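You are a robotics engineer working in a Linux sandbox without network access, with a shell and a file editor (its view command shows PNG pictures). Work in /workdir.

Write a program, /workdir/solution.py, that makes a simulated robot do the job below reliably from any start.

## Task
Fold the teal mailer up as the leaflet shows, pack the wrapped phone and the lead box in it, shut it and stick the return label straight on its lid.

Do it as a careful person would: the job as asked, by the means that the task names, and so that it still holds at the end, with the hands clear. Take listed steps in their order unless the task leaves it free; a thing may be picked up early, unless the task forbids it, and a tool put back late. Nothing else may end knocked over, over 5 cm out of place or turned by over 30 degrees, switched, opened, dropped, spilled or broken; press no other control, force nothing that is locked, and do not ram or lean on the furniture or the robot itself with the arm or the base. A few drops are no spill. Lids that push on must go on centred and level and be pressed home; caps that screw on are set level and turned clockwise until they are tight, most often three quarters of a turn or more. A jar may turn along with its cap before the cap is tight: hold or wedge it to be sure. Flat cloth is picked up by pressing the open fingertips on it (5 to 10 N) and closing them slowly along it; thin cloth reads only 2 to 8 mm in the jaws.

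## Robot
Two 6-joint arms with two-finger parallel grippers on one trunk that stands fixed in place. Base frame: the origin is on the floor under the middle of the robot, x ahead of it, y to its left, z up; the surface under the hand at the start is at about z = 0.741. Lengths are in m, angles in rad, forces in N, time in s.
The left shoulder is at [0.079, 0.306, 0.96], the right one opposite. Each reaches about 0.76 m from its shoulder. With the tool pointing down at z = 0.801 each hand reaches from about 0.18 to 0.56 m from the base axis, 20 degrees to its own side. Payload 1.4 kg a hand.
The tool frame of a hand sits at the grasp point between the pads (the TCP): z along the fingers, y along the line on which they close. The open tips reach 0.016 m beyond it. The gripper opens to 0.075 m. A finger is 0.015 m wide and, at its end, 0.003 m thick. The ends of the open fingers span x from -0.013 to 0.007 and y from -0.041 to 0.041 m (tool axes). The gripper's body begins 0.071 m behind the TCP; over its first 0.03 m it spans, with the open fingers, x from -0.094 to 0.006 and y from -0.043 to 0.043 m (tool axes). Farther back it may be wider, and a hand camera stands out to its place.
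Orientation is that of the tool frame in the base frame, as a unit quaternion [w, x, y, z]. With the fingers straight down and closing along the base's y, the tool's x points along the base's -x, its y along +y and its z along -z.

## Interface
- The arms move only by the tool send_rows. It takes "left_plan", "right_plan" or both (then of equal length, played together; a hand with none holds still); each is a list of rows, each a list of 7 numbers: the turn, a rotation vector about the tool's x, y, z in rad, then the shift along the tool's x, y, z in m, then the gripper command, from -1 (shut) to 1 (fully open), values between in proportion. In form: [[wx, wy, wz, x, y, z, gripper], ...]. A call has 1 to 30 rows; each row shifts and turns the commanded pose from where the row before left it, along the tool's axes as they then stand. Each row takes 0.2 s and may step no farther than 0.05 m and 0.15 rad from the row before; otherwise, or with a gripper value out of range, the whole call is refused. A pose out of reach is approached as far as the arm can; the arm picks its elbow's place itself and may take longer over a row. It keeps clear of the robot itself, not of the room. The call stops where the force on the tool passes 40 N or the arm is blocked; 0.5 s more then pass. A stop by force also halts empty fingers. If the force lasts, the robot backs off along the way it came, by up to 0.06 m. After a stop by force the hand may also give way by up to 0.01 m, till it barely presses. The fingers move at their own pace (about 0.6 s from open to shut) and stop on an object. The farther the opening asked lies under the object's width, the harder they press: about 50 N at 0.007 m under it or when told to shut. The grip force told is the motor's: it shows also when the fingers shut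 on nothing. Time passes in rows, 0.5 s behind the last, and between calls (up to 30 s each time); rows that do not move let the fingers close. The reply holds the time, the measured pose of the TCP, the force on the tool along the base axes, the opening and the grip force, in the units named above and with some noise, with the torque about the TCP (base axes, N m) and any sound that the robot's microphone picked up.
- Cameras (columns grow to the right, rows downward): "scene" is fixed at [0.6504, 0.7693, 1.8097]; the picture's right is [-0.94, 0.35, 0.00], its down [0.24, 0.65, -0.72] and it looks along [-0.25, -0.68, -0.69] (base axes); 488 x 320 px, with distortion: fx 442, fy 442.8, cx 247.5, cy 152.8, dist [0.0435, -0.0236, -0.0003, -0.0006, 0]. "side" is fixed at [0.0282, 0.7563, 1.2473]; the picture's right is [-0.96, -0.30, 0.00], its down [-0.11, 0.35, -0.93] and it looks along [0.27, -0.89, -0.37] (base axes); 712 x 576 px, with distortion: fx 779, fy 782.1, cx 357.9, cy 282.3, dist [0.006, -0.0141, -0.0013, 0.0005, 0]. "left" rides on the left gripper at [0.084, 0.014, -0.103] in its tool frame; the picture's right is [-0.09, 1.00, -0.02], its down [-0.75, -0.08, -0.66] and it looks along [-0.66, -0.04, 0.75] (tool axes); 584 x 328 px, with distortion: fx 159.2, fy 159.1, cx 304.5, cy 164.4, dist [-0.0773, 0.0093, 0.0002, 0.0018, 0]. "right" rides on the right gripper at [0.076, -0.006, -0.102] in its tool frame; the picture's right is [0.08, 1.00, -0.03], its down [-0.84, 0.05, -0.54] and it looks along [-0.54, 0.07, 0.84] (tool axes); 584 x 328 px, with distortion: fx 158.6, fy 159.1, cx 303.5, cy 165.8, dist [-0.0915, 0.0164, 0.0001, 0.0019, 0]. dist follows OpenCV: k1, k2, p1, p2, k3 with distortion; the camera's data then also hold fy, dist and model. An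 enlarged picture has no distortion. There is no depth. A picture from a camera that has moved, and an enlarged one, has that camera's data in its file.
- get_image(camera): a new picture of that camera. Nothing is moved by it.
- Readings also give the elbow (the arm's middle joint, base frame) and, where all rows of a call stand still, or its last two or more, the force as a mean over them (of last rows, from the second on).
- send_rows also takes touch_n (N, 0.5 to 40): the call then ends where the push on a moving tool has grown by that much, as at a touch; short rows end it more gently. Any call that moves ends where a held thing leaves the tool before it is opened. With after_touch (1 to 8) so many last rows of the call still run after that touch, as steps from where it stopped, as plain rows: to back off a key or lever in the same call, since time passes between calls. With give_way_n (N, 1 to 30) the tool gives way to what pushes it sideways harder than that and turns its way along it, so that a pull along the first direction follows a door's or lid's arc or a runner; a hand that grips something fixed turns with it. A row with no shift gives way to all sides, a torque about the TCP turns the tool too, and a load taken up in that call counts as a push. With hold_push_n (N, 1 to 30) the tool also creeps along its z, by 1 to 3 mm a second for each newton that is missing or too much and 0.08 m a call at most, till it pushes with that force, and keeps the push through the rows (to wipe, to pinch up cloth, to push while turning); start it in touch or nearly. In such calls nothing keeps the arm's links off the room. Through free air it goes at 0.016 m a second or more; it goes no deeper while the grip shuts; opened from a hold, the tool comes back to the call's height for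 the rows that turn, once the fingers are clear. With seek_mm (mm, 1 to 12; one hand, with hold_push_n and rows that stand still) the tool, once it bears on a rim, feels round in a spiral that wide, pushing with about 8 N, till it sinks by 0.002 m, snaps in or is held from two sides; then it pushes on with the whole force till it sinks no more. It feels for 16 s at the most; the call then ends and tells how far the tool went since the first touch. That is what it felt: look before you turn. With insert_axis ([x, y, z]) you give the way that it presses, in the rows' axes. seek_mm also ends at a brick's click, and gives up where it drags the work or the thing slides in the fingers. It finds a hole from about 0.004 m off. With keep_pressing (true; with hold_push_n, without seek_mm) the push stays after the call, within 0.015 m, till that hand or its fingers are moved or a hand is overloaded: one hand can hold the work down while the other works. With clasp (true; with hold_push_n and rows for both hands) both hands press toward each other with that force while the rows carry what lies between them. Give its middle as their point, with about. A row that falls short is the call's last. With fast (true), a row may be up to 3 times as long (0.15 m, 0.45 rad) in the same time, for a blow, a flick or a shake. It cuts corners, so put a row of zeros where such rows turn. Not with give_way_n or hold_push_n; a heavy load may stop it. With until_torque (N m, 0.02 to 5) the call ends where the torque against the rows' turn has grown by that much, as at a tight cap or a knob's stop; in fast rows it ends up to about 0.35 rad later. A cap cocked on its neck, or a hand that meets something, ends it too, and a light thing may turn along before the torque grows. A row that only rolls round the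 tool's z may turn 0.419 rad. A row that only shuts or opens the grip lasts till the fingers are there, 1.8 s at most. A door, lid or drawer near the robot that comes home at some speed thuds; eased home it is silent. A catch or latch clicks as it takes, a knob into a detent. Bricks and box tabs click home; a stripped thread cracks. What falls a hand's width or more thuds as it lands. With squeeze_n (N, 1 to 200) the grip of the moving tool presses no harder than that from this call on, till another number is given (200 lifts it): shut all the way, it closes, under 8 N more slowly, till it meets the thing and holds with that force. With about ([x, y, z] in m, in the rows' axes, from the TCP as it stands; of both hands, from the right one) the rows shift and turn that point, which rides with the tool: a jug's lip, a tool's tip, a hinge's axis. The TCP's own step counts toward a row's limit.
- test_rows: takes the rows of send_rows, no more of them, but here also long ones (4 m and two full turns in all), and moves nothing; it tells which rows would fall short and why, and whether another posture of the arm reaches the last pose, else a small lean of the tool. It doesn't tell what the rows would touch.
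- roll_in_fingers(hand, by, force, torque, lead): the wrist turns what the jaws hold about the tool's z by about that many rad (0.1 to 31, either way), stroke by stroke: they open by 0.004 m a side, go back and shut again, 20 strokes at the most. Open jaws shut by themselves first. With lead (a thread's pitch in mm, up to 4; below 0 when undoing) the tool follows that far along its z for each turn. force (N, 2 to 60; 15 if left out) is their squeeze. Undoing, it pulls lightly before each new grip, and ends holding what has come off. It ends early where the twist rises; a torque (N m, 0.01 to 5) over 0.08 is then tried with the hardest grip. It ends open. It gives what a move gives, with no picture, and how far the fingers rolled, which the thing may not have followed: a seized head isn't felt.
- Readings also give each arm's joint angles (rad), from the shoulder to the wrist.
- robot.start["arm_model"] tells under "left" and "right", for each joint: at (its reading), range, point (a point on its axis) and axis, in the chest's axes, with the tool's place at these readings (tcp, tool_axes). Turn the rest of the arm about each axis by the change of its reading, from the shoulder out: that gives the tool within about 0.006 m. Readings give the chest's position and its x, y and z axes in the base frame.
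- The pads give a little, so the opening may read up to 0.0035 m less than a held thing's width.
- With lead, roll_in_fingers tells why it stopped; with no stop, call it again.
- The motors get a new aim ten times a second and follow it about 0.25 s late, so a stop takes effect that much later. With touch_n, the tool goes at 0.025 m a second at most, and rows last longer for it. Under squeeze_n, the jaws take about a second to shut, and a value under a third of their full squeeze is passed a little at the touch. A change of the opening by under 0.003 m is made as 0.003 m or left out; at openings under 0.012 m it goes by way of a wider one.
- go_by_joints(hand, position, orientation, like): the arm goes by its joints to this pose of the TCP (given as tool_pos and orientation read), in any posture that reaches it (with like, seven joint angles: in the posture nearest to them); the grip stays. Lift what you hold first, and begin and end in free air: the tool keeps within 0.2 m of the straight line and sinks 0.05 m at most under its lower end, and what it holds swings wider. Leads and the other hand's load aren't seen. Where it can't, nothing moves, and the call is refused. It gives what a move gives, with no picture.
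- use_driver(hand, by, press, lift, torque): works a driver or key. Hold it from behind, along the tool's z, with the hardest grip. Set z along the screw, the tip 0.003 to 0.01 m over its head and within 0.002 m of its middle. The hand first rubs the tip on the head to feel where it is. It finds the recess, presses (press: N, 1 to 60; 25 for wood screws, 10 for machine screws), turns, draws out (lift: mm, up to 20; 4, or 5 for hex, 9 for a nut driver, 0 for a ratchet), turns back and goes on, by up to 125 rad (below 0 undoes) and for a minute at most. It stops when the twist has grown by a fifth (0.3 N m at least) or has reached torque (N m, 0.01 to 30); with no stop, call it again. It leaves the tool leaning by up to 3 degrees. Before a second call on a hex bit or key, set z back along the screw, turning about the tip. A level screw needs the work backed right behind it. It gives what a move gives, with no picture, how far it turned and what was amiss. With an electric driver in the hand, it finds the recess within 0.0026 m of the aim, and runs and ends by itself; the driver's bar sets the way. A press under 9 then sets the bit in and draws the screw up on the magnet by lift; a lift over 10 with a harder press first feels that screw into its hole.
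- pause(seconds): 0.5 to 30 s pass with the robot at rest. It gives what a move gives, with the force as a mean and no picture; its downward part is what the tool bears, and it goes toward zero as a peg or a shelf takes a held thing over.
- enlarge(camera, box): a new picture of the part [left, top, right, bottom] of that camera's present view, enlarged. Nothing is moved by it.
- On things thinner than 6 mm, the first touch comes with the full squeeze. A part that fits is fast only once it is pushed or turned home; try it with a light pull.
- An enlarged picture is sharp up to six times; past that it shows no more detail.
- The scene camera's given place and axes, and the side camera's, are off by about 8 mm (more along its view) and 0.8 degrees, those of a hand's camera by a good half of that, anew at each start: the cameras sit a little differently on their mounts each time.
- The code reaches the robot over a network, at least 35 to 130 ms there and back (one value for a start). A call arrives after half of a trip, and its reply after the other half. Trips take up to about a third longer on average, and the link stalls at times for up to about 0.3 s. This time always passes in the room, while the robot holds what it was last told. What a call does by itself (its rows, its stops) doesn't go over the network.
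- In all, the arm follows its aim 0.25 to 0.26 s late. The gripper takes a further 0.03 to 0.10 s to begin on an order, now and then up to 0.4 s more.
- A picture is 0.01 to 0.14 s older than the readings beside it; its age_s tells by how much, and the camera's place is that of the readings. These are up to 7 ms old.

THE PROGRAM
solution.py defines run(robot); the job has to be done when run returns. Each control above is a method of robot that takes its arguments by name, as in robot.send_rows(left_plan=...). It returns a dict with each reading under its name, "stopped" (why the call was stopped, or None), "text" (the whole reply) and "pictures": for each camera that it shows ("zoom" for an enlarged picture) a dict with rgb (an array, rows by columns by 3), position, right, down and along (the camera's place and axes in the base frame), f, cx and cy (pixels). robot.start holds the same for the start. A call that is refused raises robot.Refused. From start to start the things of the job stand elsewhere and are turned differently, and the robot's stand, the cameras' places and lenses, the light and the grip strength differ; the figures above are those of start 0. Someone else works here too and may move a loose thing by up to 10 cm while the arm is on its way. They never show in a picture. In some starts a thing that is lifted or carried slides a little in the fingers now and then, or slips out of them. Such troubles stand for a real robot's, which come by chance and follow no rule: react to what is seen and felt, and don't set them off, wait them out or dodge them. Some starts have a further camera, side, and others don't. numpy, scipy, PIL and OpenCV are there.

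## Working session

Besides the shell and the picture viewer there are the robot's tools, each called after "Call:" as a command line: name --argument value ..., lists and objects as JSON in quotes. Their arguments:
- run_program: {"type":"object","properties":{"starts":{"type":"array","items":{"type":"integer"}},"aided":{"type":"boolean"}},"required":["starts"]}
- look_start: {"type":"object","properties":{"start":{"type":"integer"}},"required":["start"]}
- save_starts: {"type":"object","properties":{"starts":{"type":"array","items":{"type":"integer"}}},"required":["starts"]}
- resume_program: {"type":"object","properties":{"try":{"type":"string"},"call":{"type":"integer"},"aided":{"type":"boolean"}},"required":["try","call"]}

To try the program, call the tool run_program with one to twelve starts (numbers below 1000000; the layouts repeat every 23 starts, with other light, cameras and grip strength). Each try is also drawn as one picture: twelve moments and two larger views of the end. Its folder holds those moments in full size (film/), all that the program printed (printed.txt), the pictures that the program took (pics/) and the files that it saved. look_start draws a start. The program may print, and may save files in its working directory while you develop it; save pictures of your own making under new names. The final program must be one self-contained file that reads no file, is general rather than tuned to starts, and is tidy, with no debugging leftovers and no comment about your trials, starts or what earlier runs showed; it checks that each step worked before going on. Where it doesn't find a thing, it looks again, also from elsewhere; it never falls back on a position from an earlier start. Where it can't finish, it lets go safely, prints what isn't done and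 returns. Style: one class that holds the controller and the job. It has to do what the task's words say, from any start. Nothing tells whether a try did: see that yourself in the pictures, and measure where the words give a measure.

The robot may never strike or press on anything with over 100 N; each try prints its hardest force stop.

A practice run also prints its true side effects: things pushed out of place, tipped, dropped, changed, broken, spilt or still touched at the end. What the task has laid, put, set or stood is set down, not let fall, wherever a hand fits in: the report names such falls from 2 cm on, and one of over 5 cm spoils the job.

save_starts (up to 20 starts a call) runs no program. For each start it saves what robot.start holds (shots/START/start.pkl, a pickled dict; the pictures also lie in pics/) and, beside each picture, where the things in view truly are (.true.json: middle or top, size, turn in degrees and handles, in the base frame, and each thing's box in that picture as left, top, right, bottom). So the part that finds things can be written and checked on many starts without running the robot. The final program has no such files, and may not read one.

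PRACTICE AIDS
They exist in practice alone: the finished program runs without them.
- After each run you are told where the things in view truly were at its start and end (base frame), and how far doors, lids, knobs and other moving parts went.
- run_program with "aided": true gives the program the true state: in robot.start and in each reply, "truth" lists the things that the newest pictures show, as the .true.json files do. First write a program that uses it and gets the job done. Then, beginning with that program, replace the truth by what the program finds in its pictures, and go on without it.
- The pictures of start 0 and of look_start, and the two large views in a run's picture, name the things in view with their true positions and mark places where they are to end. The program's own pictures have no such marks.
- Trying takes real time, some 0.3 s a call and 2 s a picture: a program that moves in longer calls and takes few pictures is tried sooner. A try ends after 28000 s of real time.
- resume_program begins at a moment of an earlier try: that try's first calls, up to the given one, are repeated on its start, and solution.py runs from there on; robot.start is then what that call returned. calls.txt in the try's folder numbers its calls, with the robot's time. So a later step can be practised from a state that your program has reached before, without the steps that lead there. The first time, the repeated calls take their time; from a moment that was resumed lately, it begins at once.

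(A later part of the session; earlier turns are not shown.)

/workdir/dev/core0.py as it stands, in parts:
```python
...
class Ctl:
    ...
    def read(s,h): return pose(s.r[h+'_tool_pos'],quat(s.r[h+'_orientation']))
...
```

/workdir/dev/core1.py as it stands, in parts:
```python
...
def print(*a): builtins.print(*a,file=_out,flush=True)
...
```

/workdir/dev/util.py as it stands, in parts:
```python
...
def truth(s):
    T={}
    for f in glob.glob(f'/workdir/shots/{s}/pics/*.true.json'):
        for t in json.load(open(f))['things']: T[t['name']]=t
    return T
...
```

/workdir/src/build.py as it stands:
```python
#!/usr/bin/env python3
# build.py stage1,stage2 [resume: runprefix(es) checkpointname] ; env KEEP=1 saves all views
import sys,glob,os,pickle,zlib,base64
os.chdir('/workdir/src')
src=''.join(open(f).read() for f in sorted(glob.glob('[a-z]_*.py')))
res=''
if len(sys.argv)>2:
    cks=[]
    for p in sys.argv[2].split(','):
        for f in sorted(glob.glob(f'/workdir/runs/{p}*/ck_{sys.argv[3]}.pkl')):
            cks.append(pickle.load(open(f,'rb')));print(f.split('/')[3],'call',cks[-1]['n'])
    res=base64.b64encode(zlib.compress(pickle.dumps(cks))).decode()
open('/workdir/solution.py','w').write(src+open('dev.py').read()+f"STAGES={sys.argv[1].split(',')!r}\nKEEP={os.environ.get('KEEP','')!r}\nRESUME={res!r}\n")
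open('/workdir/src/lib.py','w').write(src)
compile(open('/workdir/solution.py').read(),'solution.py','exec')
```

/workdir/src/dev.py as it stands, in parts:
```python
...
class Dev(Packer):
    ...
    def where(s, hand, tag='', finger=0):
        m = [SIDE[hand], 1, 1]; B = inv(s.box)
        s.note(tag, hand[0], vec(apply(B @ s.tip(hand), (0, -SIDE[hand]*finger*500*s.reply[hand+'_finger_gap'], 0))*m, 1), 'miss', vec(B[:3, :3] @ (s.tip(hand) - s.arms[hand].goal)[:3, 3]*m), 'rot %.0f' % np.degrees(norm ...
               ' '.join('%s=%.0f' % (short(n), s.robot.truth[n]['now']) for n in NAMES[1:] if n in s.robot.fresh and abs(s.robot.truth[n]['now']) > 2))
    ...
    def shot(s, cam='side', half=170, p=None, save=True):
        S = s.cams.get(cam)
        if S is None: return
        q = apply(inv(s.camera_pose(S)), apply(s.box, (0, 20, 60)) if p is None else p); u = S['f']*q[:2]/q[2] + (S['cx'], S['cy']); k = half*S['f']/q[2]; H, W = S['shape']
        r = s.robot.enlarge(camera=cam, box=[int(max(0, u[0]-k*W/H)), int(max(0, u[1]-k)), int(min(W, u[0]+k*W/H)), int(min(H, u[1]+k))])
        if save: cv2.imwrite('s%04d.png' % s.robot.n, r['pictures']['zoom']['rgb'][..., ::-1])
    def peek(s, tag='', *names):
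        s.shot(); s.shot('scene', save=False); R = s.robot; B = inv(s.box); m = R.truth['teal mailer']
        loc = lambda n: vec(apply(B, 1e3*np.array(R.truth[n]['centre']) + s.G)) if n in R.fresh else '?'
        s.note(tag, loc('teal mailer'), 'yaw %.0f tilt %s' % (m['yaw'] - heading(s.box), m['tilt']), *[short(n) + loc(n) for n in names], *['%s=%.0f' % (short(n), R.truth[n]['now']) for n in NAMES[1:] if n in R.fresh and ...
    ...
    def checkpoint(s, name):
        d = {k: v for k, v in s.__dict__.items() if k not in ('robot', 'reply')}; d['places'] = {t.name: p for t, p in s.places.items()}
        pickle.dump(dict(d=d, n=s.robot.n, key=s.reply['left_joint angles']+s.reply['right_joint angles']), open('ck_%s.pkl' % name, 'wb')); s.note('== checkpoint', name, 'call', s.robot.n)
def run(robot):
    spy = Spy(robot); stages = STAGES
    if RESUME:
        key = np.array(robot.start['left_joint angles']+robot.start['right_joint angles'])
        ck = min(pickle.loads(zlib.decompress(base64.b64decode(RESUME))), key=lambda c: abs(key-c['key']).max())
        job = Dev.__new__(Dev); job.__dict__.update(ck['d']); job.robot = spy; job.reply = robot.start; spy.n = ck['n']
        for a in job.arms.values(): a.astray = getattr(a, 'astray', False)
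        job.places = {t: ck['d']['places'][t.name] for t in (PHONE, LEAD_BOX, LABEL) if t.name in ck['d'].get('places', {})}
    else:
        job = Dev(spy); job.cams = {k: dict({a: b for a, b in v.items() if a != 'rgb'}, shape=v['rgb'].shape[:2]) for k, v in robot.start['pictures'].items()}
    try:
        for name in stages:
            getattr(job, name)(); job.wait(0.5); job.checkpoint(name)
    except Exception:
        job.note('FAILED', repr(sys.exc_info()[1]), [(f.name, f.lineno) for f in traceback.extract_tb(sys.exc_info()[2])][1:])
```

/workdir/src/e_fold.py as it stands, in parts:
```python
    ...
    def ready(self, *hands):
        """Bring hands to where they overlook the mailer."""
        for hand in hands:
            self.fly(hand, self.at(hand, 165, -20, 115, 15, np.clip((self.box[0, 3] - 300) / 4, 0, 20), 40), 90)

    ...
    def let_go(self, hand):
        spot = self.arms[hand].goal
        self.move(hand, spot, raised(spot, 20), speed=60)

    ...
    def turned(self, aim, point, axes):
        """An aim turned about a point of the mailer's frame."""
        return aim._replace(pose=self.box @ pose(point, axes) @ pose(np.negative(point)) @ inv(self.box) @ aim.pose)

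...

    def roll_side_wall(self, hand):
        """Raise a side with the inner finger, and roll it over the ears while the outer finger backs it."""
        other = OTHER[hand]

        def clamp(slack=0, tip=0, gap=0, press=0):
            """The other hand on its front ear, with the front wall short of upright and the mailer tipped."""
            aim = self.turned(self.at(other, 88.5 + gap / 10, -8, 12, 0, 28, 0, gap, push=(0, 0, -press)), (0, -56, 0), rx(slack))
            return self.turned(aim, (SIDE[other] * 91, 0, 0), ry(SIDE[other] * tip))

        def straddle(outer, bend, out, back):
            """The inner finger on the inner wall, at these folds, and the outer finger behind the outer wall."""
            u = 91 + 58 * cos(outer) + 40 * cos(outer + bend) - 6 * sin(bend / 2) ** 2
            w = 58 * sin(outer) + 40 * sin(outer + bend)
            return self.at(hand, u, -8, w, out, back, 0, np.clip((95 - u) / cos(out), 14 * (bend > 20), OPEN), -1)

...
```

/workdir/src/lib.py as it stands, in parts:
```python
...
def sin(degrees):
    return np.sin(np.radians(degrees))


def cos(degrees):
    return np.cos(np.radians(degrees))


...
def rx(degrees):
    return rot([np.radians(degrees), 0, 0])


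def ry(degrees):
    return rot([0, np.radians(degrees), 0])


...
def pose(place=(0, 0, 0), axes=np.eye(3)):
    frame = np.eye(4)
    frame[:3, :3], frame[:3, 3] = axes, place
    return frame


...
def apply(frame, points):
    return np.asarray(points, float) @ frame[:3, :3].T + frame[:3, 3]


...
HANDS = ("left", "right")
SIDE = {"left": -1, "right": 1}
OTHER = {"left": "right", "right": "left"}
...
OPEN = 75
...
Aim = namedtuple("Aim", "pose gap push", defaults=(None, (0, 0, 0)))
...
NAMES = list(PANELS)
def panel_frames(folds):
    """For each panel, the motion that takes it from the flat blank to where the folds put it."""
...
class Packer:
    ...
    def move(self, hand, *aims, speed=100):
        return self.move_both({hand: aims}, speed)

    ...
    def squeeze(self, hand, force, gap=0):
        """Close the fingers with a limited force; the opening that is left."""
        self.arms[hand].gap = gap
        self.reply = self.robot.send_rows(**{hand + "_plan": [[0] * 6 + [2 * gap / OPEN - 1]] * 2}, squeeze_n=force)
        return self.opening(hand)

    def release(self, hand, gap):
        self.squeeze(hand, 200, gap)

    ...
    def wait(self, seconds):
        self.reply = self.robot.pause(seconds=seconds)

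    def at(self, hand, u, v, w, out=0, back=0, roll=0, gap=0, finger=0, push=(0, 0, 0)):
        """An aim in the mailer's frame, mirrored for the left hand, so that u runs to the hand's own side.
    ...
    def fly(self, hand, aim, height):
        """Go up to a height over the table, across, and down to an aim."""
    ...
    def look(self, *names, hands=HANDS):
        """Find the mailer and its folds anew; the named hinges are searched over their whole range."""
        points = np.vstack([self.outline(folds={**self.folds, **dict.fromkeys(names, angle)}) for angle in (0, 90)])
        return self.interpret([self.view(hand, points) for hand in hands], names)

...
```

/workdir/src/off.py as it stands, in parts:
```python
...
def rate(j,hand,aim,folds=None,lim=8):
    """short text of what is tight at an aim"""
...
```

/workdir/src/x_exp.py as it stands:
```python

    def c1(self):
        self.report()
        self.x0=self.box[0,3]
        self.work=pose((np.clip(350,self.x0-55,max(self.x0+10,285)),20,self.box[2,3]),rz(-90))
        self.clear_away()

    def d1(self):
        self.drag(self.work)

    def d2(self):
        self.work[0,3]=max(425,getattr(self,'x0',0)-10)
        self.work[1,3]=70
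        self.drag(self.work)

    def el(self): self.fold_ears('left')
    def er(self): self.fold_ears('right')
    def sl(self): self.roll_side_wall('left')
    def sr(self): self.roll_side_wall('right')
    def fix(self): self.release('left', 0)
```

```bash
cd /workdir; rm -f view/a.png; dev/L 90 6 250
```

```text
# 055_start14
[269 t442 c1] clamp r (87.7,-12.9,23.4) miss (-2,-1,0) rot 0 F (4,-2,1) gap 1.3 fw=79 bw=75 lfe=75 lW=20 rfe=90 rbe=75
[275 t451 c1] under (-3,-3,2) yaw 3 tilt 1 fw=79 lfe=75 lbe=75 low=14 lwt=10 liw=10 rfe=89 rbe=75 row=4
[275 t451 c1] under r (84.2,-11.9,26.7) miss (-3,0,4) rot 1 F (5,-3,4) gap 1.8 fw=79 lfe=75 lbe=75 low=14 lwt=10 liw=10 rfe=89 rbe=75 row=4
[279 t458 c1] upright (-3,-0,0) yaw 2 tilt 1 fw=92 lfe=90 lbe=88 low=86 lwt=5 liw=5 rfe=89 rbe=75 row=4
[279 t458 c1] upright r (86.0,-7.2,12.0) miss (-2,1,0) rot 1 F (3,-3,6) gap 1.6 fw=92 lfe=90 lbe=88 low=86 lwt=5 liw=5 rfe=89 rbe=75 row=4
[281 t461 c1] (89, 90) l (48.8,-5.2,62.0) miss (-0,3,3) rot 1 F (2,-3,2) gap 52.3 fw=92 lfe=90 lbe=96 low=90 lwt=46 liw=48 rfe=89 rbe=75 row=4
[283 t463 c1] (89, 135) l (58.6,-1.1,44.2) miss (-0,7,14) rot 1 F (4,-6,11) gap 36.4 fw=92 lfe=90 lbe=92 low=90 lwt=24 liw=98 rfe=89 rbe=75 row=4
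[285 t464 c1] (90, 155) l (64.2,-0.7,37.0) miss (-3,7,15) rot 2 F (4,-6,9) gap 28.9 fw=92 lfe=90 lbe=90 low=90 lwt=24 liw=114 rfe=89 rbe=75 row=4
[287 t466 c1] (90, 172) l (74.1,0.3,33.6) miss (-4,8,15) rot 2 F (3,-5,10) gap 19.0 fw=92 lfe=92 lbe=90 low=90 lwt=34 liw=120 rfe=89 rbe=75 row=4
[288 t467 c1] pinch l (92.2,0.4,33.4) miss (-1,8,15) rot 2 F (3,-3,9) gap 11.7 fw=92 lfe=92 lbe=90 low=90 lwt=41 liw=126 rfe=89 rbe=75 row=4
[291 t468 c1] pinch (-2,1,0) yaw 1 tilt 0 fw=92 lfe=90 lbe=90 low=90 lwt=48 liw=129 rfe=89 rbe=75 row=4
[291 t468 c1] pinch l (92.3,1.2,32.6) miss (2,9,14) rot 3 F (3,-6,9) gap 6.2 fw=92 lfe=90 lbe=90 low=90 lwt=48 liw=129 rfe=89 rbe=75 row=4
[300 t482 c1] end (-4,-4,0) yaw 4 tilt 0 lfe=82 lbe=75 lW=20 low=51 lwt=24 liw=72 rfe=77 row=4
[302 t482 c1] look 222 0.34 [433.  74.] -90.4 err [4. 4.] -1.4 tilt 0 fw=67 bw=76 lfe=96(82) lbe=76(75) lW=25(20) low=85(51) lwt=82(24) liw=78(72) rfe=80(77) rbe=71 row=0(4)
[302 t482 c1] FAILED RuntimeError('lost') [('sl', 1198), ('roll_side_wall', 1180), ('look', 687), ('interpret', 1245)]
```

View /workdir/view/a.png

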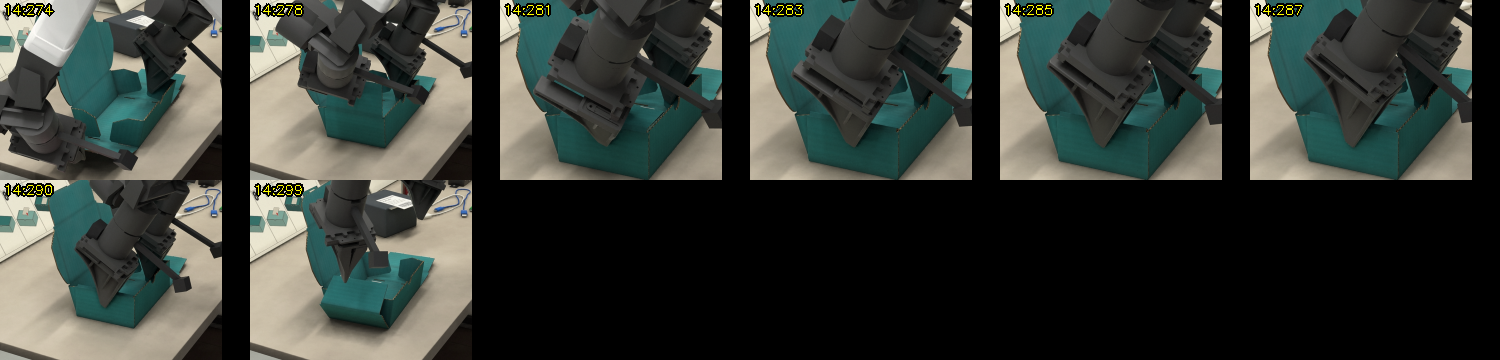

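```bash
cd /workdir/src; python3 - <<'E'
s=open('e_fold.py').read()
a=s.index("    def roll_side_wall(")
s=s[:a]+'''    def straddle(self, hand, outer, bend):
        """The inner finger on a side's inner wall, and the outer finger behind its outer wall, at these folds."""
        out = np.interp(outer + bend, (90, 135, 180, 265), (48, 40, 28, 0))
        u = 91 + 58 * cos(outer) + 40 * cos(outer + bend) - 6 * sin(bend / 2) ** 2
        w = 58 * sin(outer) + 40 * sin(outer + bend) + 3 * sin(bend)
        upto = min(outer, 90)
        gap = min((95 + 58 * cos(upto) - u) / cos(out), ((95 - u) * sin(upto) + w * cos(upto)) / sin(upto + out))
        return self.at(hand, u, -8, w, out, min(30, 12 + (outer + bend) / 7), 0, np.clip(gap, 14 * (bend > 20), OPEN), -1)

    def raise_side(self, hand):
        """Tip the mailer by the other side, so that the fingers get under this one, and crease it."""
        other = OTHER[hand]

        def clamp(tip=0, gap=0, press=0):
            aim = self.at(other, 88.5 + gap / 10, -14, 22, 0, 22, 0, gap, push=(0, 0, -press))
            return self.turned(aim, (SIDE[other] * 91, 0, 0), ry(SIDE[other] * tip))

        self.fly(other, clamp(gap=50), 85)
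        self.move(other, clamp(gap=13), speed=60)
        self.squeeze(other, 25)
        self.where(other, 'clamp')
        self.move(other, clamp(17), speed=40)
        self.fly(hand, self.at(hand, 222, -8, 30, 35, 15, 0), 110)
        self.move(hand, self.at(hand, 186, -8, 18, 45, 15, 0), speed=50)
        self.move(other, clamp(), clamp(-4), speed=40)
        self.peek('under')
        self.move(hand, *[self.straddle(hand, outer, 14) for outer in (25, 40, 55, 70, 82)], speed=35)
        self.move(other, self.turned(clamp(-2, press=4), (0, -56, 0), rx(self.folds["front wall"] - 90)), speed=30)
        path = [(95, 15), (96, 35), (96, 55), (94, 75), (90, 85)]
        self.move(hand, *[self.straddle(hand, *folds) for folds in path], speed=35)
        self.peek('bent')
        path = [(85, 65), (70, 50), (55, 35), (42, 25)]
        self.move(hand, *[self.straddle(hand, *folds) for folds in path], speed=70)
        self.move(other, self.arms[other].goal)
        self.release(other, 30)
        self.fly(other, self.at(other, 100, -40, 100, 10, 30, 0, 30), 90)
        self.ready(*HANDS)
        self.folds.update({f"{hand} outer wall": 51, f"{hand} wall top": 23, f"{hand} inner wall": 23})
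        self.look()

    def lock_side(self, hand):
        """Roll a side over its ears and home, while the other hand keeps the walls upright by their ears."""
        other = OTHER[hand]
        parts = [f"{hand} {part}" for part in ("outer wall", "wall top", "inner wall", "front ear", "back ear")]
        self.fly(other, self.at(other, 86, 0, 66, 50, 6, 90, 70), 90)
        self.move(other, self.at(other, 85, 0, 54, 50, 6, 90, 62), self.at(other, 79, 0, 43, 50, 6, 90, 32),
                  self.at(other, 79, 0, 43, 50, 6, 90, 32, push=(0, 0, -6)), speed=20)
        self.peek('upright');self.where(other, 'upright')
        start = np.array([self.folds[parts[0]], self.folds[parts[1]] + self.folds[parts[2]]])
        self.fly(hand, self.straddle(hand, *start - 12), 115)
        self.move(hand, *[self.straddle(hand, *folds) for folds in np.linspace(start, (92, max(80, start[1] + 10)), 5)], speed=35)
        self.shot(half=110);self.where(hand, 'up', -1)
        for bend in (112, 135, 155, 172):
            self.move(hand, self.straddle(hand, 90, bend), speed=35)
            self.shot(half=110);self.where(hand, str(bend), -1)
        self.squeeze(hand, 30)
        self.wait(1);self.peek('pinch');self.where(hand, 'pinch', 1)
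        self.release(hand, 50)
        self.fly(hand, self.at(hand, 100, -40, 100, 10, 30, 0, 60), 90)
        self.let_go(other)
        self.ready(*HANDS)
        self.folds.update(dict.fromkeys(parts + ["front wall", "back wall"], 88))
        self.peek('end')
        self.look()
'''
open('e_fold.py','w').write(s)
s=open('x_exp.py').read()
s=s.replace("roll_side_wall","raise_side")+"    def ll(self): self.lock_side('left')\n    def lr(self): self.lock_side('right')\n"
open('x_exp.py','w').write(s)
s=open('dev.py').read()
s+='''
        job.wait(0.5)
        for n in NAMES[1:]: job.folds[n] = spy.truth[n]['now'] if n in spy.truth else job.folds[n]
        job.checkpoint('fail')
'''
open('dev.py','w').write(s)
E
./build.py sl,ll,sr 053_start14 er
/workdir/dev/T <<'E' | grep -E "REACH|OTHER|ARMS|table|^[a-z]|W|/l[0-9-]"
j=dry('043_start14','d1',432,66,-92,bw=85,fw=82,lW=20,lfe=80,lbe=80,rfe=80,rbe=80)
for f,a in (('raise_side','left'),('lock_side','left'),('raise_side','right')):
    print(f,a);getattr(j,f)(a)
E
```

```text
053_start14 call 266
raise_side left
  r [ 88 -11  16] f/l-1 f/rfe-1 f/rW-1 b/l4 b/rW4 
  r [ 88 -11  16] f/l-1 f/rfe-1 f/rW-1 b/l4 b/rW4 
lock_side left
raise_side right
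  l [ 94 -14  22] f/lW-6 b/lW-0 
  l [ 90 -14  22] f/lW-1 f/low4 f/liw1 b/lW-0 
  l [ 95 -14  22] f/lfe3 f/lW-6 f/low1 f/lwt3 b/lW1 
  l [ 88 -14  22] f/lfe-6 f/lW0 f/low-6 f/lwt-9 f/liw-9 b/lW-0 
  l [ 87 -14  22] f/lfe-4 f/lW2 f/low-2 f/lwt-6 f/liw-7 b/lW3 
  l [ 88 -13  20] f/lfe-5 f/lW-2 f/low-5 f/lwt-8 f/liw-9 b/lW-2 
  l [ 88 -13  20] f/lfe-5 f/lW-2 f/low-5 f/lwt-8 f/liw-9 b/lW-2 
```

Call:
resume_program --try "053_start14" --call 266 --aided true

```text
start 14: the program ran to its end; ended at 510 s after 52 calls; force stops 0; side effects: none; picture: runs/056_start14/film.png
truly, at the start (base frame, m): teal mailer middle [0.36, -0.04, 0.737], turned -100.0 degrees; wrapped phone middle [0.601, 0.161, 0.744], turned -140.0 degrees; teal mailer inside top [0.364, -0.041, 0.738], turned -100.0 degrees; lead box middle [0.392, 0.243, 0.745], turned -154.0 degrees; return label middle [0.521, -0.296, 0.811], turned -110.0 degrees; teal mailer left front ear middle [0.297, 0.085, 0.737], turned to -0.0 degrees (shut 90.0, open 0.0); teal mailer right outer wall middle [0.339, -0.159, 0.737], turned to -0.0 degrees (shut 90.0, open 0.0); teal mailer right front ear middle [0.258, -0.137, 0.737], turned to -0.0 degrees (shut 90.0, open 0.0); teal mailer left wall top middle [0.386, 0.109, 0.737], turned to 0.0 degrees (shut 90.0, open 0.0); teal mailer right wall top middle [0.334, -0.189, 0.737], turned to 0.0 degrees (shut 90.0, open 0.0); teal mailer left outer wall middle [0.381, 0.078, 0.737], turned to -0.0 degrees (shut 90.0, open 0.0); teal mailer left inner wall middle [0.391, 0.139, 0.737], turned to 0.0 degrees (shut 90.0, open 0.0); teal mailer front wall middle [0.277, -0.026, 0.737], turned to 0.0 degrees (shut 90.0, open 0.0); teal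 mailer right inner wall middle [0.329, -0.22, 0.737], turned to 0.0 degrees (shut 90.0, open 0.0); teal mailer right back ear middle [0.423, -0.166, 0.737], turned to 0.0 degrees (shut 90.0, open 0.0); teal mailer back wall middle [0.444, -0.055, 0.737], turned to -0.0 degrees (shut 90.0, open 0.0)
truly, at the end (base frame, m): teal mailer middle [0.416, 0.083, 0.737], turned -89.0 degrees; wrapped phone middle [0.397, 0.386, 0.744], turned -90.0 degrees; teal mailer inside top [0.42, 0.083, 0.738], turned -89.0 degrees; lead box middle [0.302, 0.378, 0.745], turned -90.0 degrees; return label middle [0.521, -0.296, 0.811], turned -110.0 degrees; teal mailer left inner wall middle [0.414, 0.189, 0.803], turned to 68.5 degrees (shut 90.0, open 0.0); teal mailer left wall top middle [0.414, 0.212, 0.784], turned to 24.4 degrees (shut 90.0, open 0.0); teal mailer left lid wing middle [0.494, 0.187, 0.849], turned to 20.1 degrees (shut 90.0, open 0.0); teal mailer left outer wall middle [0.414, 0.193, 0.759], turned to 50.8 degrees (shut 90.0, open 0.0); teal mailer left front ear middle [0.38, 0.175, 0.767], turned to 81.7 degrees (shut 90.0, open 0.0); teal mailer right inner wall middle [0.418, -0.098, 0.744], turned to 1.0 degrees (shut 90.0, open 0.0); teal mailer right lid wing middle [0.504, -0.02, 0.847], turned to -0.7 degrees (shut 90.0, open 0.0); teal mailer right wall top middle [0.418, -0.068, 0.741], turned to 1.0 degrees (shut 90.0, open 0.0); teal mailer right front ear middle [0.379, -0.017, 0.767], turned to 61.2 degrees (shut 90.0, open 0.0); teal mailer left back ear middle [0.455, 0.179, 0.77], turned to 75.3 degrees (shut 90.0, open 0.0); teal mailer right back ear middle [0.46, -0.017, 0.769], turned to 59.9 degrees (shut 90.0, open 0.0)
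truly, parts that move: teal mailer left front ear turns from 90 (shut) to 0 (open) degrees: -0 at the start, -0 to 90 on the way, 81.7 at the end; teal mailer right outer wall turns from 90 (shut) to 0 (open) degrees: -0 at the start, -0 to 16.5 on the way, 4.2 at the end; teal mailer right front ear turns from 90 (shut) to 0 (open) degrees: -0 at the start, -0 to 89.7 on the way, 61.2 at the end; teal mailer left wall top turns from 90 (shut) to 0 (open) degrees: 0 at the start, 0 to 47.5 on the way, 24.4 at the end; teal mailer right wall top turns from 90 (shut) to 0 (open) degrees: 0 at the start, 0 to 1.1 on the way, 1 at the end; teal mailer left outer wall turns from 90 (shut) to 0 (open) degrees: -0 at the start, -0 to 90.4 on the way, 50.8 at the end; teal mailer left inner wall turns from 90 (shut) to 0 (open) degrees: 0 at the start, 0 to 120.3 on the way, 68.5 at the end; teal mailer front wall turns from 90 (shut) to 0 (open) degrees: 0 at the start, 0 to 91.9 on the way, 91.6 at the end
```

```bash
cd /workdir; rm -f view/a.png; dev/L 90 6 250
```

```text
# 056_start14
[269 t442 c0] clamp r (88.9,-15.1,23.1) miss (-1,-1,1) rot 0 F (4,-3,1) gap 1.3 fw=79 bw=75 lfe=75 lW=20 rfe=90 rbe=75
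[275 t451 c1] under (-5,-10,3) yaw 6 tilt 2 fw=80 lfe=75 lbe=75 low=19 lwt=9 liw=8 rfe=87 rbe=75 row=5
[280 t461 c1] bent (-5,-5,4) yaw 5 tilt 5 fw=92 lfe=90 lbe=96 low=90 lwt=47 liw=45 rfe=88 rbe=74 row=4
[288 t474 c1] look 318 0.49 [429.  71.] -87.1 err [-0.  1.] -0.1 tilt 0 fw=82 bw=73 lfe=73(81) lbe=78(75) lW=19(20) low=50(49) lwt=22(24) liw=20(21) rfe=84(77) rbe=71(66) row=0(4)
[289 t475 c1] == checkpoint sl call 289
[293 t481 c1] upright (-0,-4,0) yaw -2 tilt 0 fw=92 bw=73 lW=20 lwt=24 liw=21 rfe=73 rbe=61
[293 t481 c1] upright r (82.2,1.4,38.4) miss (3,1,-5) rot 1 F (2,-1,7) gap 31.5 fw=92 bw=73 lW=20 lwt=24 liw=21 rfe=73 rbe=61
[296 t489 c1] up l (47.8,-7.2,67.4) miss (1,1,1) rot 1 F (2,-2,3) gap 55.9 fw=92 lfe=90 lbe=95 low=90 lwt=47 liw=40 rfe=73 rbe=60
[298 t490 c1] 112 l (47.6,-3.6,51.6) miss (-2,5,6) rot 1 F (1,-2,3) gap 48.1 fw=92 lfe=90 lbe=93 low=90 lwt=35 liw=73 rfe=72 rbe=60
[300 t492 c1] 135 l (53.8,-0.2,45.1) miss (-4,8,13) rot 2 F (3,-5,9) gap 38.0 fw=92 lfe=90 lbe=92 low=90 lwt=24 liw=99 rfe=73 rbe=60
[302 t494 c1] 155 l (60.9,0.5,39.7) miss (-6,9,16) rot 3 F (4,-6,11) gap 29.1 fw=92 lfe=90 lbe=90 low=90 lwt=23 liw=112 rfe=73 rbe=60
[304 t496 c1] 172 l (70.3,1.5,36.1) miss (-7,10,17) rot 3 F (2,-5,10) gap 19.0 fw=92 lfe=90 lbe=90 low=90 lwt=34 liw=118 rfe=73 rbe=60
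[308 t498 c1] pinch (2,-3,0) yaw -4 tilt 0 fw=92 lfe=90 lbe=90 low=90 lwt=35 liw=120 rfe=73 rbe=60
[308 t498 c1] pinch l (89.5,1.8,35.3) miss (-6,10,17) rot 2 F (3,-6,12) gap 17.2 fw=92 lfe=90 lbe=90 low=90 lwt=35 liw=120 rfe=73 rbe=60
[315 t509 c1] end (-10,-7,0) yaw -2 tilt 0 lfe=82 lbe=75 lW=20 low=51 lwt=24 liw=68 rfe=61 rbe=60
[317 t509 c1] look 293 0.39 [423.  85.] -90.0 err [2. 4.] -1.0 tilt 0 fw=79 bw=75 lfe=75(82) lbe=72(75) lW=25(20) low=94(51) lwt=85(24) liw=83(68) rfe=63(61) rbe=62(60)
[317 t509 c1] FAILED RuntimeError('lost') [('ll', 1221), ('lock_side', 1200), ('look', 687), ('interpret', 1267)]
[318 t510 c1] == checkpoint fail call 318
```

View /workdir/view/a.png

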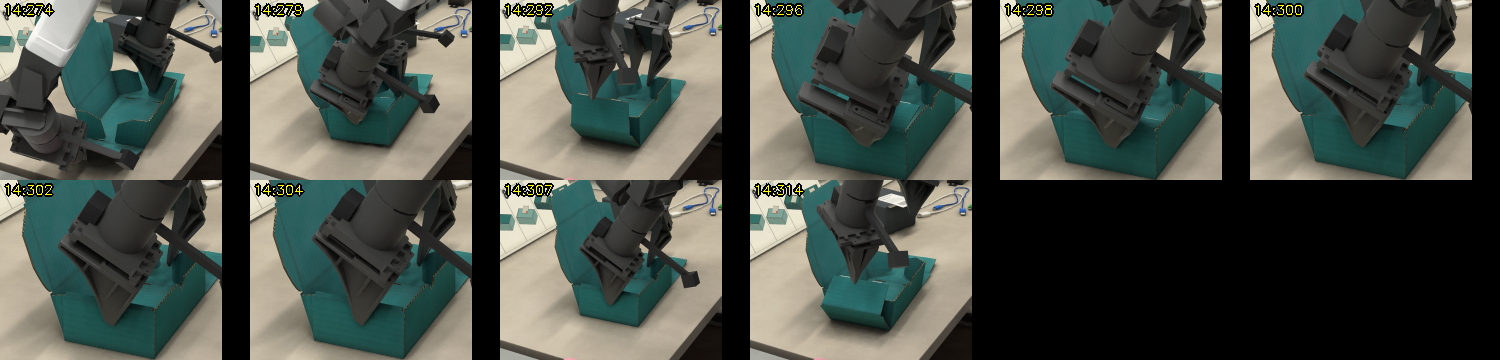

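```bash
cd /workdir/src; python3 - <<'E'
s=open('e_fold.py').read()
a=s.index("        self.fly(other, self.at(other, 86, 0, 66");b=s.index("        self.peek('upright');self.where(other, 'upright')")
s=s[:a]+"        self.press_ear(other)\n"+s[b:]
s=s.replace('''    def lock_side(''','''    def press_ear(self, hand):
        """Hold the mailer down and its back wall upright, with the flat of a finger on a back ear."""
        name = f"{hand} back ear"
        wall, ear = self.folds["back wall"], self.folds[name]

        def finger(share, above=0, press=0):
            folds = {"back wall": wall + share * (93 - wall), name: ear + share * max(0, 85 - ear)}
            u, v, w = apply(panel_frames(folds)[NAMES.index(name)], (SIDE[hand] * 115, 110.5, 0))
            aim = self.at(hand, abs(u), v, w + above, 60, 24, 0, push=(0, 0, -press))
            return aim._replace(pose=aim.pose @ pose((6, SIDE[hand] * 5, 24)))

        self.fly(hand, finger(0, 12), 80)
        self.move(hand, finger(0, -4), finger(0.5, -5), finger(1, -4), finger(1, 0, 6), speed=20)

    def lock_side(''')
open('e_fold.py','w').write(s)
E
./build.py ll,sr 056_start14 sl
/workdir/dev/T <<'E'
j=dry('043_start14','d1',429,71,-87,bw=73,fw=82,lW=20,lfe=80,lbe=80,rfe=77,rbe=68)
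j.press_ear('right');print(rate(j,'right',Aim(j.arms['right'].goal,0),{**j.folds,'back wall':92,'right back ear':85}))
E
```

```text
056_start14 call 289
  r [75 53 47] f/rbe-4 f/rW2 
  r [71 41 44] f/rbe-5 
  r [67 31 41] f/rbe-4 
  r [67 31 45] f/rbe0 
f/rbe-2 f/rW-6 b/rW4
```

Call:
resume_program --try "056_start14" --call 289 --aided true

```text
start 14: the program ran to its end; ended at 512 s after 29 calls; force stops 0; side effects: none; picture: runs/057_start14/film.png
truly, at the start (base frame, m): teal mailer middle [0.36, -0.04, 0.737], turned -100.0 degrees; wrapped phone middle [0.601, 0.161, 0.744], turned -140.0 degrees; teal mailer inside top [0.364, -0.041, 0.738], turned -100.0 degrees; lead box middle [0.392, 0.243, 0.745], turned -154.0 degrees; return label middle [0.521, -0.296, 0.811], turned -110.0 degrees; teal mailer left front ear middle [0.297, 0.085, 0.737], turned to -0.0 degrees (shut 90.0, open 0.0); teal mailer right outer wall middle [0.339, -0.159, 0.737], turned to -0.0 degrees (shut 90.0, open 0.0); teal mailer right front ear middle [0.258, -0.137, 0.737], turned to -0.0 degrees (shut 90.0, open 0.0); teal mailer left wall top middle [0.386, 0.109, 0.737], turned to 0.0 degrees (shut 90.0, open 0.0); teal mailer right wall top middle [0.334, -0.189, 0.737], turned to 0.0 degrees (shut 90.0, open 0.0); teal mailer left outer wall middle [0.381, 0.078, 0.737], turned to -0.0 degrees (shut 90.0, open 0.0); teal mailer left inner wall middle [0.391, 0.139, 0.737], turned to 0.0 degrees (shut 90.0, open 0.0); teal mailer front wall middle [0.277, -0.026, 0.737], turned to 0.0 degrees (shut 90.0, open 0.0); teal mailer right inner wall middle [0.329, -0.22, 0.737], turned to 0.0 degrees (shut 90.0, open 0.0); teal mailer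 right back ear middle [0.423, -0.166, 0.737], turned to 0.0 degrees (shut 90.0, open 0.0); teal mailer back wall middle [0.444, -0.055, 0.737], turned to -0.0 degrees (shut 90.0, open 0.0)
truly, at the end (base frame, m): teal mailer middle [0.413, -0.001, 0.737], turned -73.0 degrees; wrapped phone middle [0.397, 0.386, 0.744], turned -90.0 degrees; teal mailer inside top [0.417, 0.0, 0.738], turned -73.0 degrees; lead box middle [0.302, 0.378, 0.745], turned -90.0 degrees; return label middle [0.521, -0.296, 0.811], turned -110.0 degrees; teal mailer right front ear middle [0.402, -0.102, 0.769], turned to 78.4 degrees (shut 90.0, open 0.0); teal mailer right lid wing middle [0.52, -0.077, 0.849], turned to -1.5 degrees (shut 90.0, open 0.0); teal mailer left inner wall middle [0.371, 0.136, 0.81], turned to 2.9 degrees (shut 90.0, open 0.0); teal mailer right back ear middle [0.479, -0.083, 0.768], turned to 67.8 degrees (shut 90.0, open 0.0); teal mailer right outer wall middle [0.448, -0.116, 0.739], turned to 4.5 degrees (shut 90.0, open 0.0); teal mailer front wall middle [0.352, -0.02, 0.764], turned to 75.5 degrees (shut 90.0, open 0.0); teal mailer left lid wing middle [0.452, 0.118, 0.85], turned to 20.5 degrees (shut 90.0, open 0.0); teal mailer right wall top middle [0.457, -0.146, 0.742], turned to 1.1 degrees (shut 90.0, open 0.0); teal mailer left wall top middle [0.374, 0.124, 0.782], turned to 13.1 degrees (shut 90.0, open 0.0); teal mailer lid middle [0.489, 0.022, 0.847], turned to -1.0 degrees (shut 90.0, open 0.0); teal mailer right inner wall middle [0.466, -0.175, 0.745], turned to 1.1 degrees (shut 90.0, open 0.0)
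truly, parts that move: teal mailer left front ear turns from 90 (shut) to 0 (open) degrees: -0 at the start, -0 to 90 on the way, 75 at the end; teal mailer right outer wall turns from 90 (shut) to 0 (open) degrees: -0 at the start, -0 to 16.5 on the way, 4.5 at the end; teal mailer right front ear turns from 90 (shut) to 0 (open) degrees: -0 at the start, -0 to 135.1 on the way, 78.4 at the end; teal mailer left wall top turns from 90 (shut) to 0 (open) degrees: 0 at the start, 0 to 47.5 on the way, 13.1 at the end; teal mailer right wall top turns from 90 (shut) to 0 (open) degrees: 0 at the start, 0 to 1.1 on the way, 1.1 at the end; teal mailer left outer wall turns from 90 (shut) to 0 (open) degrees: -0 at the start, -0 to 90.4 on the way, 48.3 at the end; teal mailer left inner wall turns from 90 (shut) to 0 (open) degrees: 0 at the start, -9.4 to 44.6 on the way, 2.9 at the end; teal mailer front wall turns from 90 (shut) to 0 (open) degrees: 0 at the start, 0 to 91.9 on the way, 75.5 at the end
```

```bash
cd /workdir; rm -f view/a.png; dev/L 90 6 250
```

```text
# 057_start14
[293 t482 c1] upright (1,-1,0) yaw 0 tilt 0 bw=86 l=-3 lW=20 lwt=24 liw=21 rfe=77 rbe=74 rW=-9 row=4
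[293 t482 c1] upright r (67.9,36.9,48.5) miss (1,6,3) rot 2 F (1,2,4) gap 0.0 bw=86 l=-3 lW=20 lwt=24 liw=21 rfe=77 rbe=74 rW=-9 row=4
[296 t490 c1] up l (56.1,-6.1,64.5) miss (10,1,-1) rot 2 F (3,-4,2) gap 55.9 bw=92 l=-6 lfe=86 lbe=89 lW=25 low=74 liw=-9 rfe=79 rbe=111 row=8
[298 t492 c1] 112 l (58.6,-7.9,44.4) miss (9,-0,-1) rot 2 F (5,-4,2) gap 48.6 fw=79 bw=90 l=-4 lfe=83 lbe=88 lW=28 low=65 lwt=12 rfe=105 rbe=111
[300 t494 c1] 135 l (66.4,-8.0,32.4) miss (9,-0,1) rot 1 F (4,-3,3) gap 38.0 fw=79 bw=89 l=-3 lfe=82 lbe=87 lW=30 low=60 lwt=18 liw=6 rfe=111 rbe=110
[302 t495 c1] 155 l (75.9,-7.2,23.7) miss (8,1,1) rot 1 F (3,-2,1) gap 26.8 fw=79 bw=89 l=-3 lfe=78 lbe=86 lW=30 low=48 lwt=30 liw=17 rfe=111 rbe=111
[304 t496 c1] 172 l (86.3,-6.3,20.9) miss (7,2,2) rot 1 F (4,-2,2) gap 15.6 fw=78 bw=89 l=-3 lbe=87 lW=37 low=55 lwt=24 liw=12 rfe=111 rbe=111 row=5
[308 t499 c1] pinch (72,-3,0) yaw 19 tilt 0 fw=78 bw=89 l=-2 lbe=87 lW=38 low=58 lwt=20 liw=9 rfe=111 rbe=111 row=5
[308 t499 c1] pinch l (94.1,-7.2,19.6) miss (7,1,1) rot 1 F (3,-1,1) gap 0.0 fw=78 bw=89 l=-2 lbe=87 lW=38 low=58 lwt=20 liw=9 rfe=111 rbe=111 row=5
[315 t510 c1] end (74,-14,0) yaw 14 tilt 0 fw=76 lW=20 lwt=13 liw=3 rfe=78 rbe=68 row=4
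[317 t510 c1] look 127 0.18 [411.  36.] -75.0 err [-7. 40.] -2.0 tilt 0 fw=74(76) bw=83 lfe=88 lbe=112 lW=-17(20) low=64 lwt=89(13) liw=87(3) rfe=103(78) rbe=107(68) row=0(4)
[317 t510 c1] FAILED RuntimeError('lost') [('ll', 1233), ('lock_side', 1212), ('look', 687), ('interpret', 1279)]
[318 t512 c1] == checkpoint fail call 318
```

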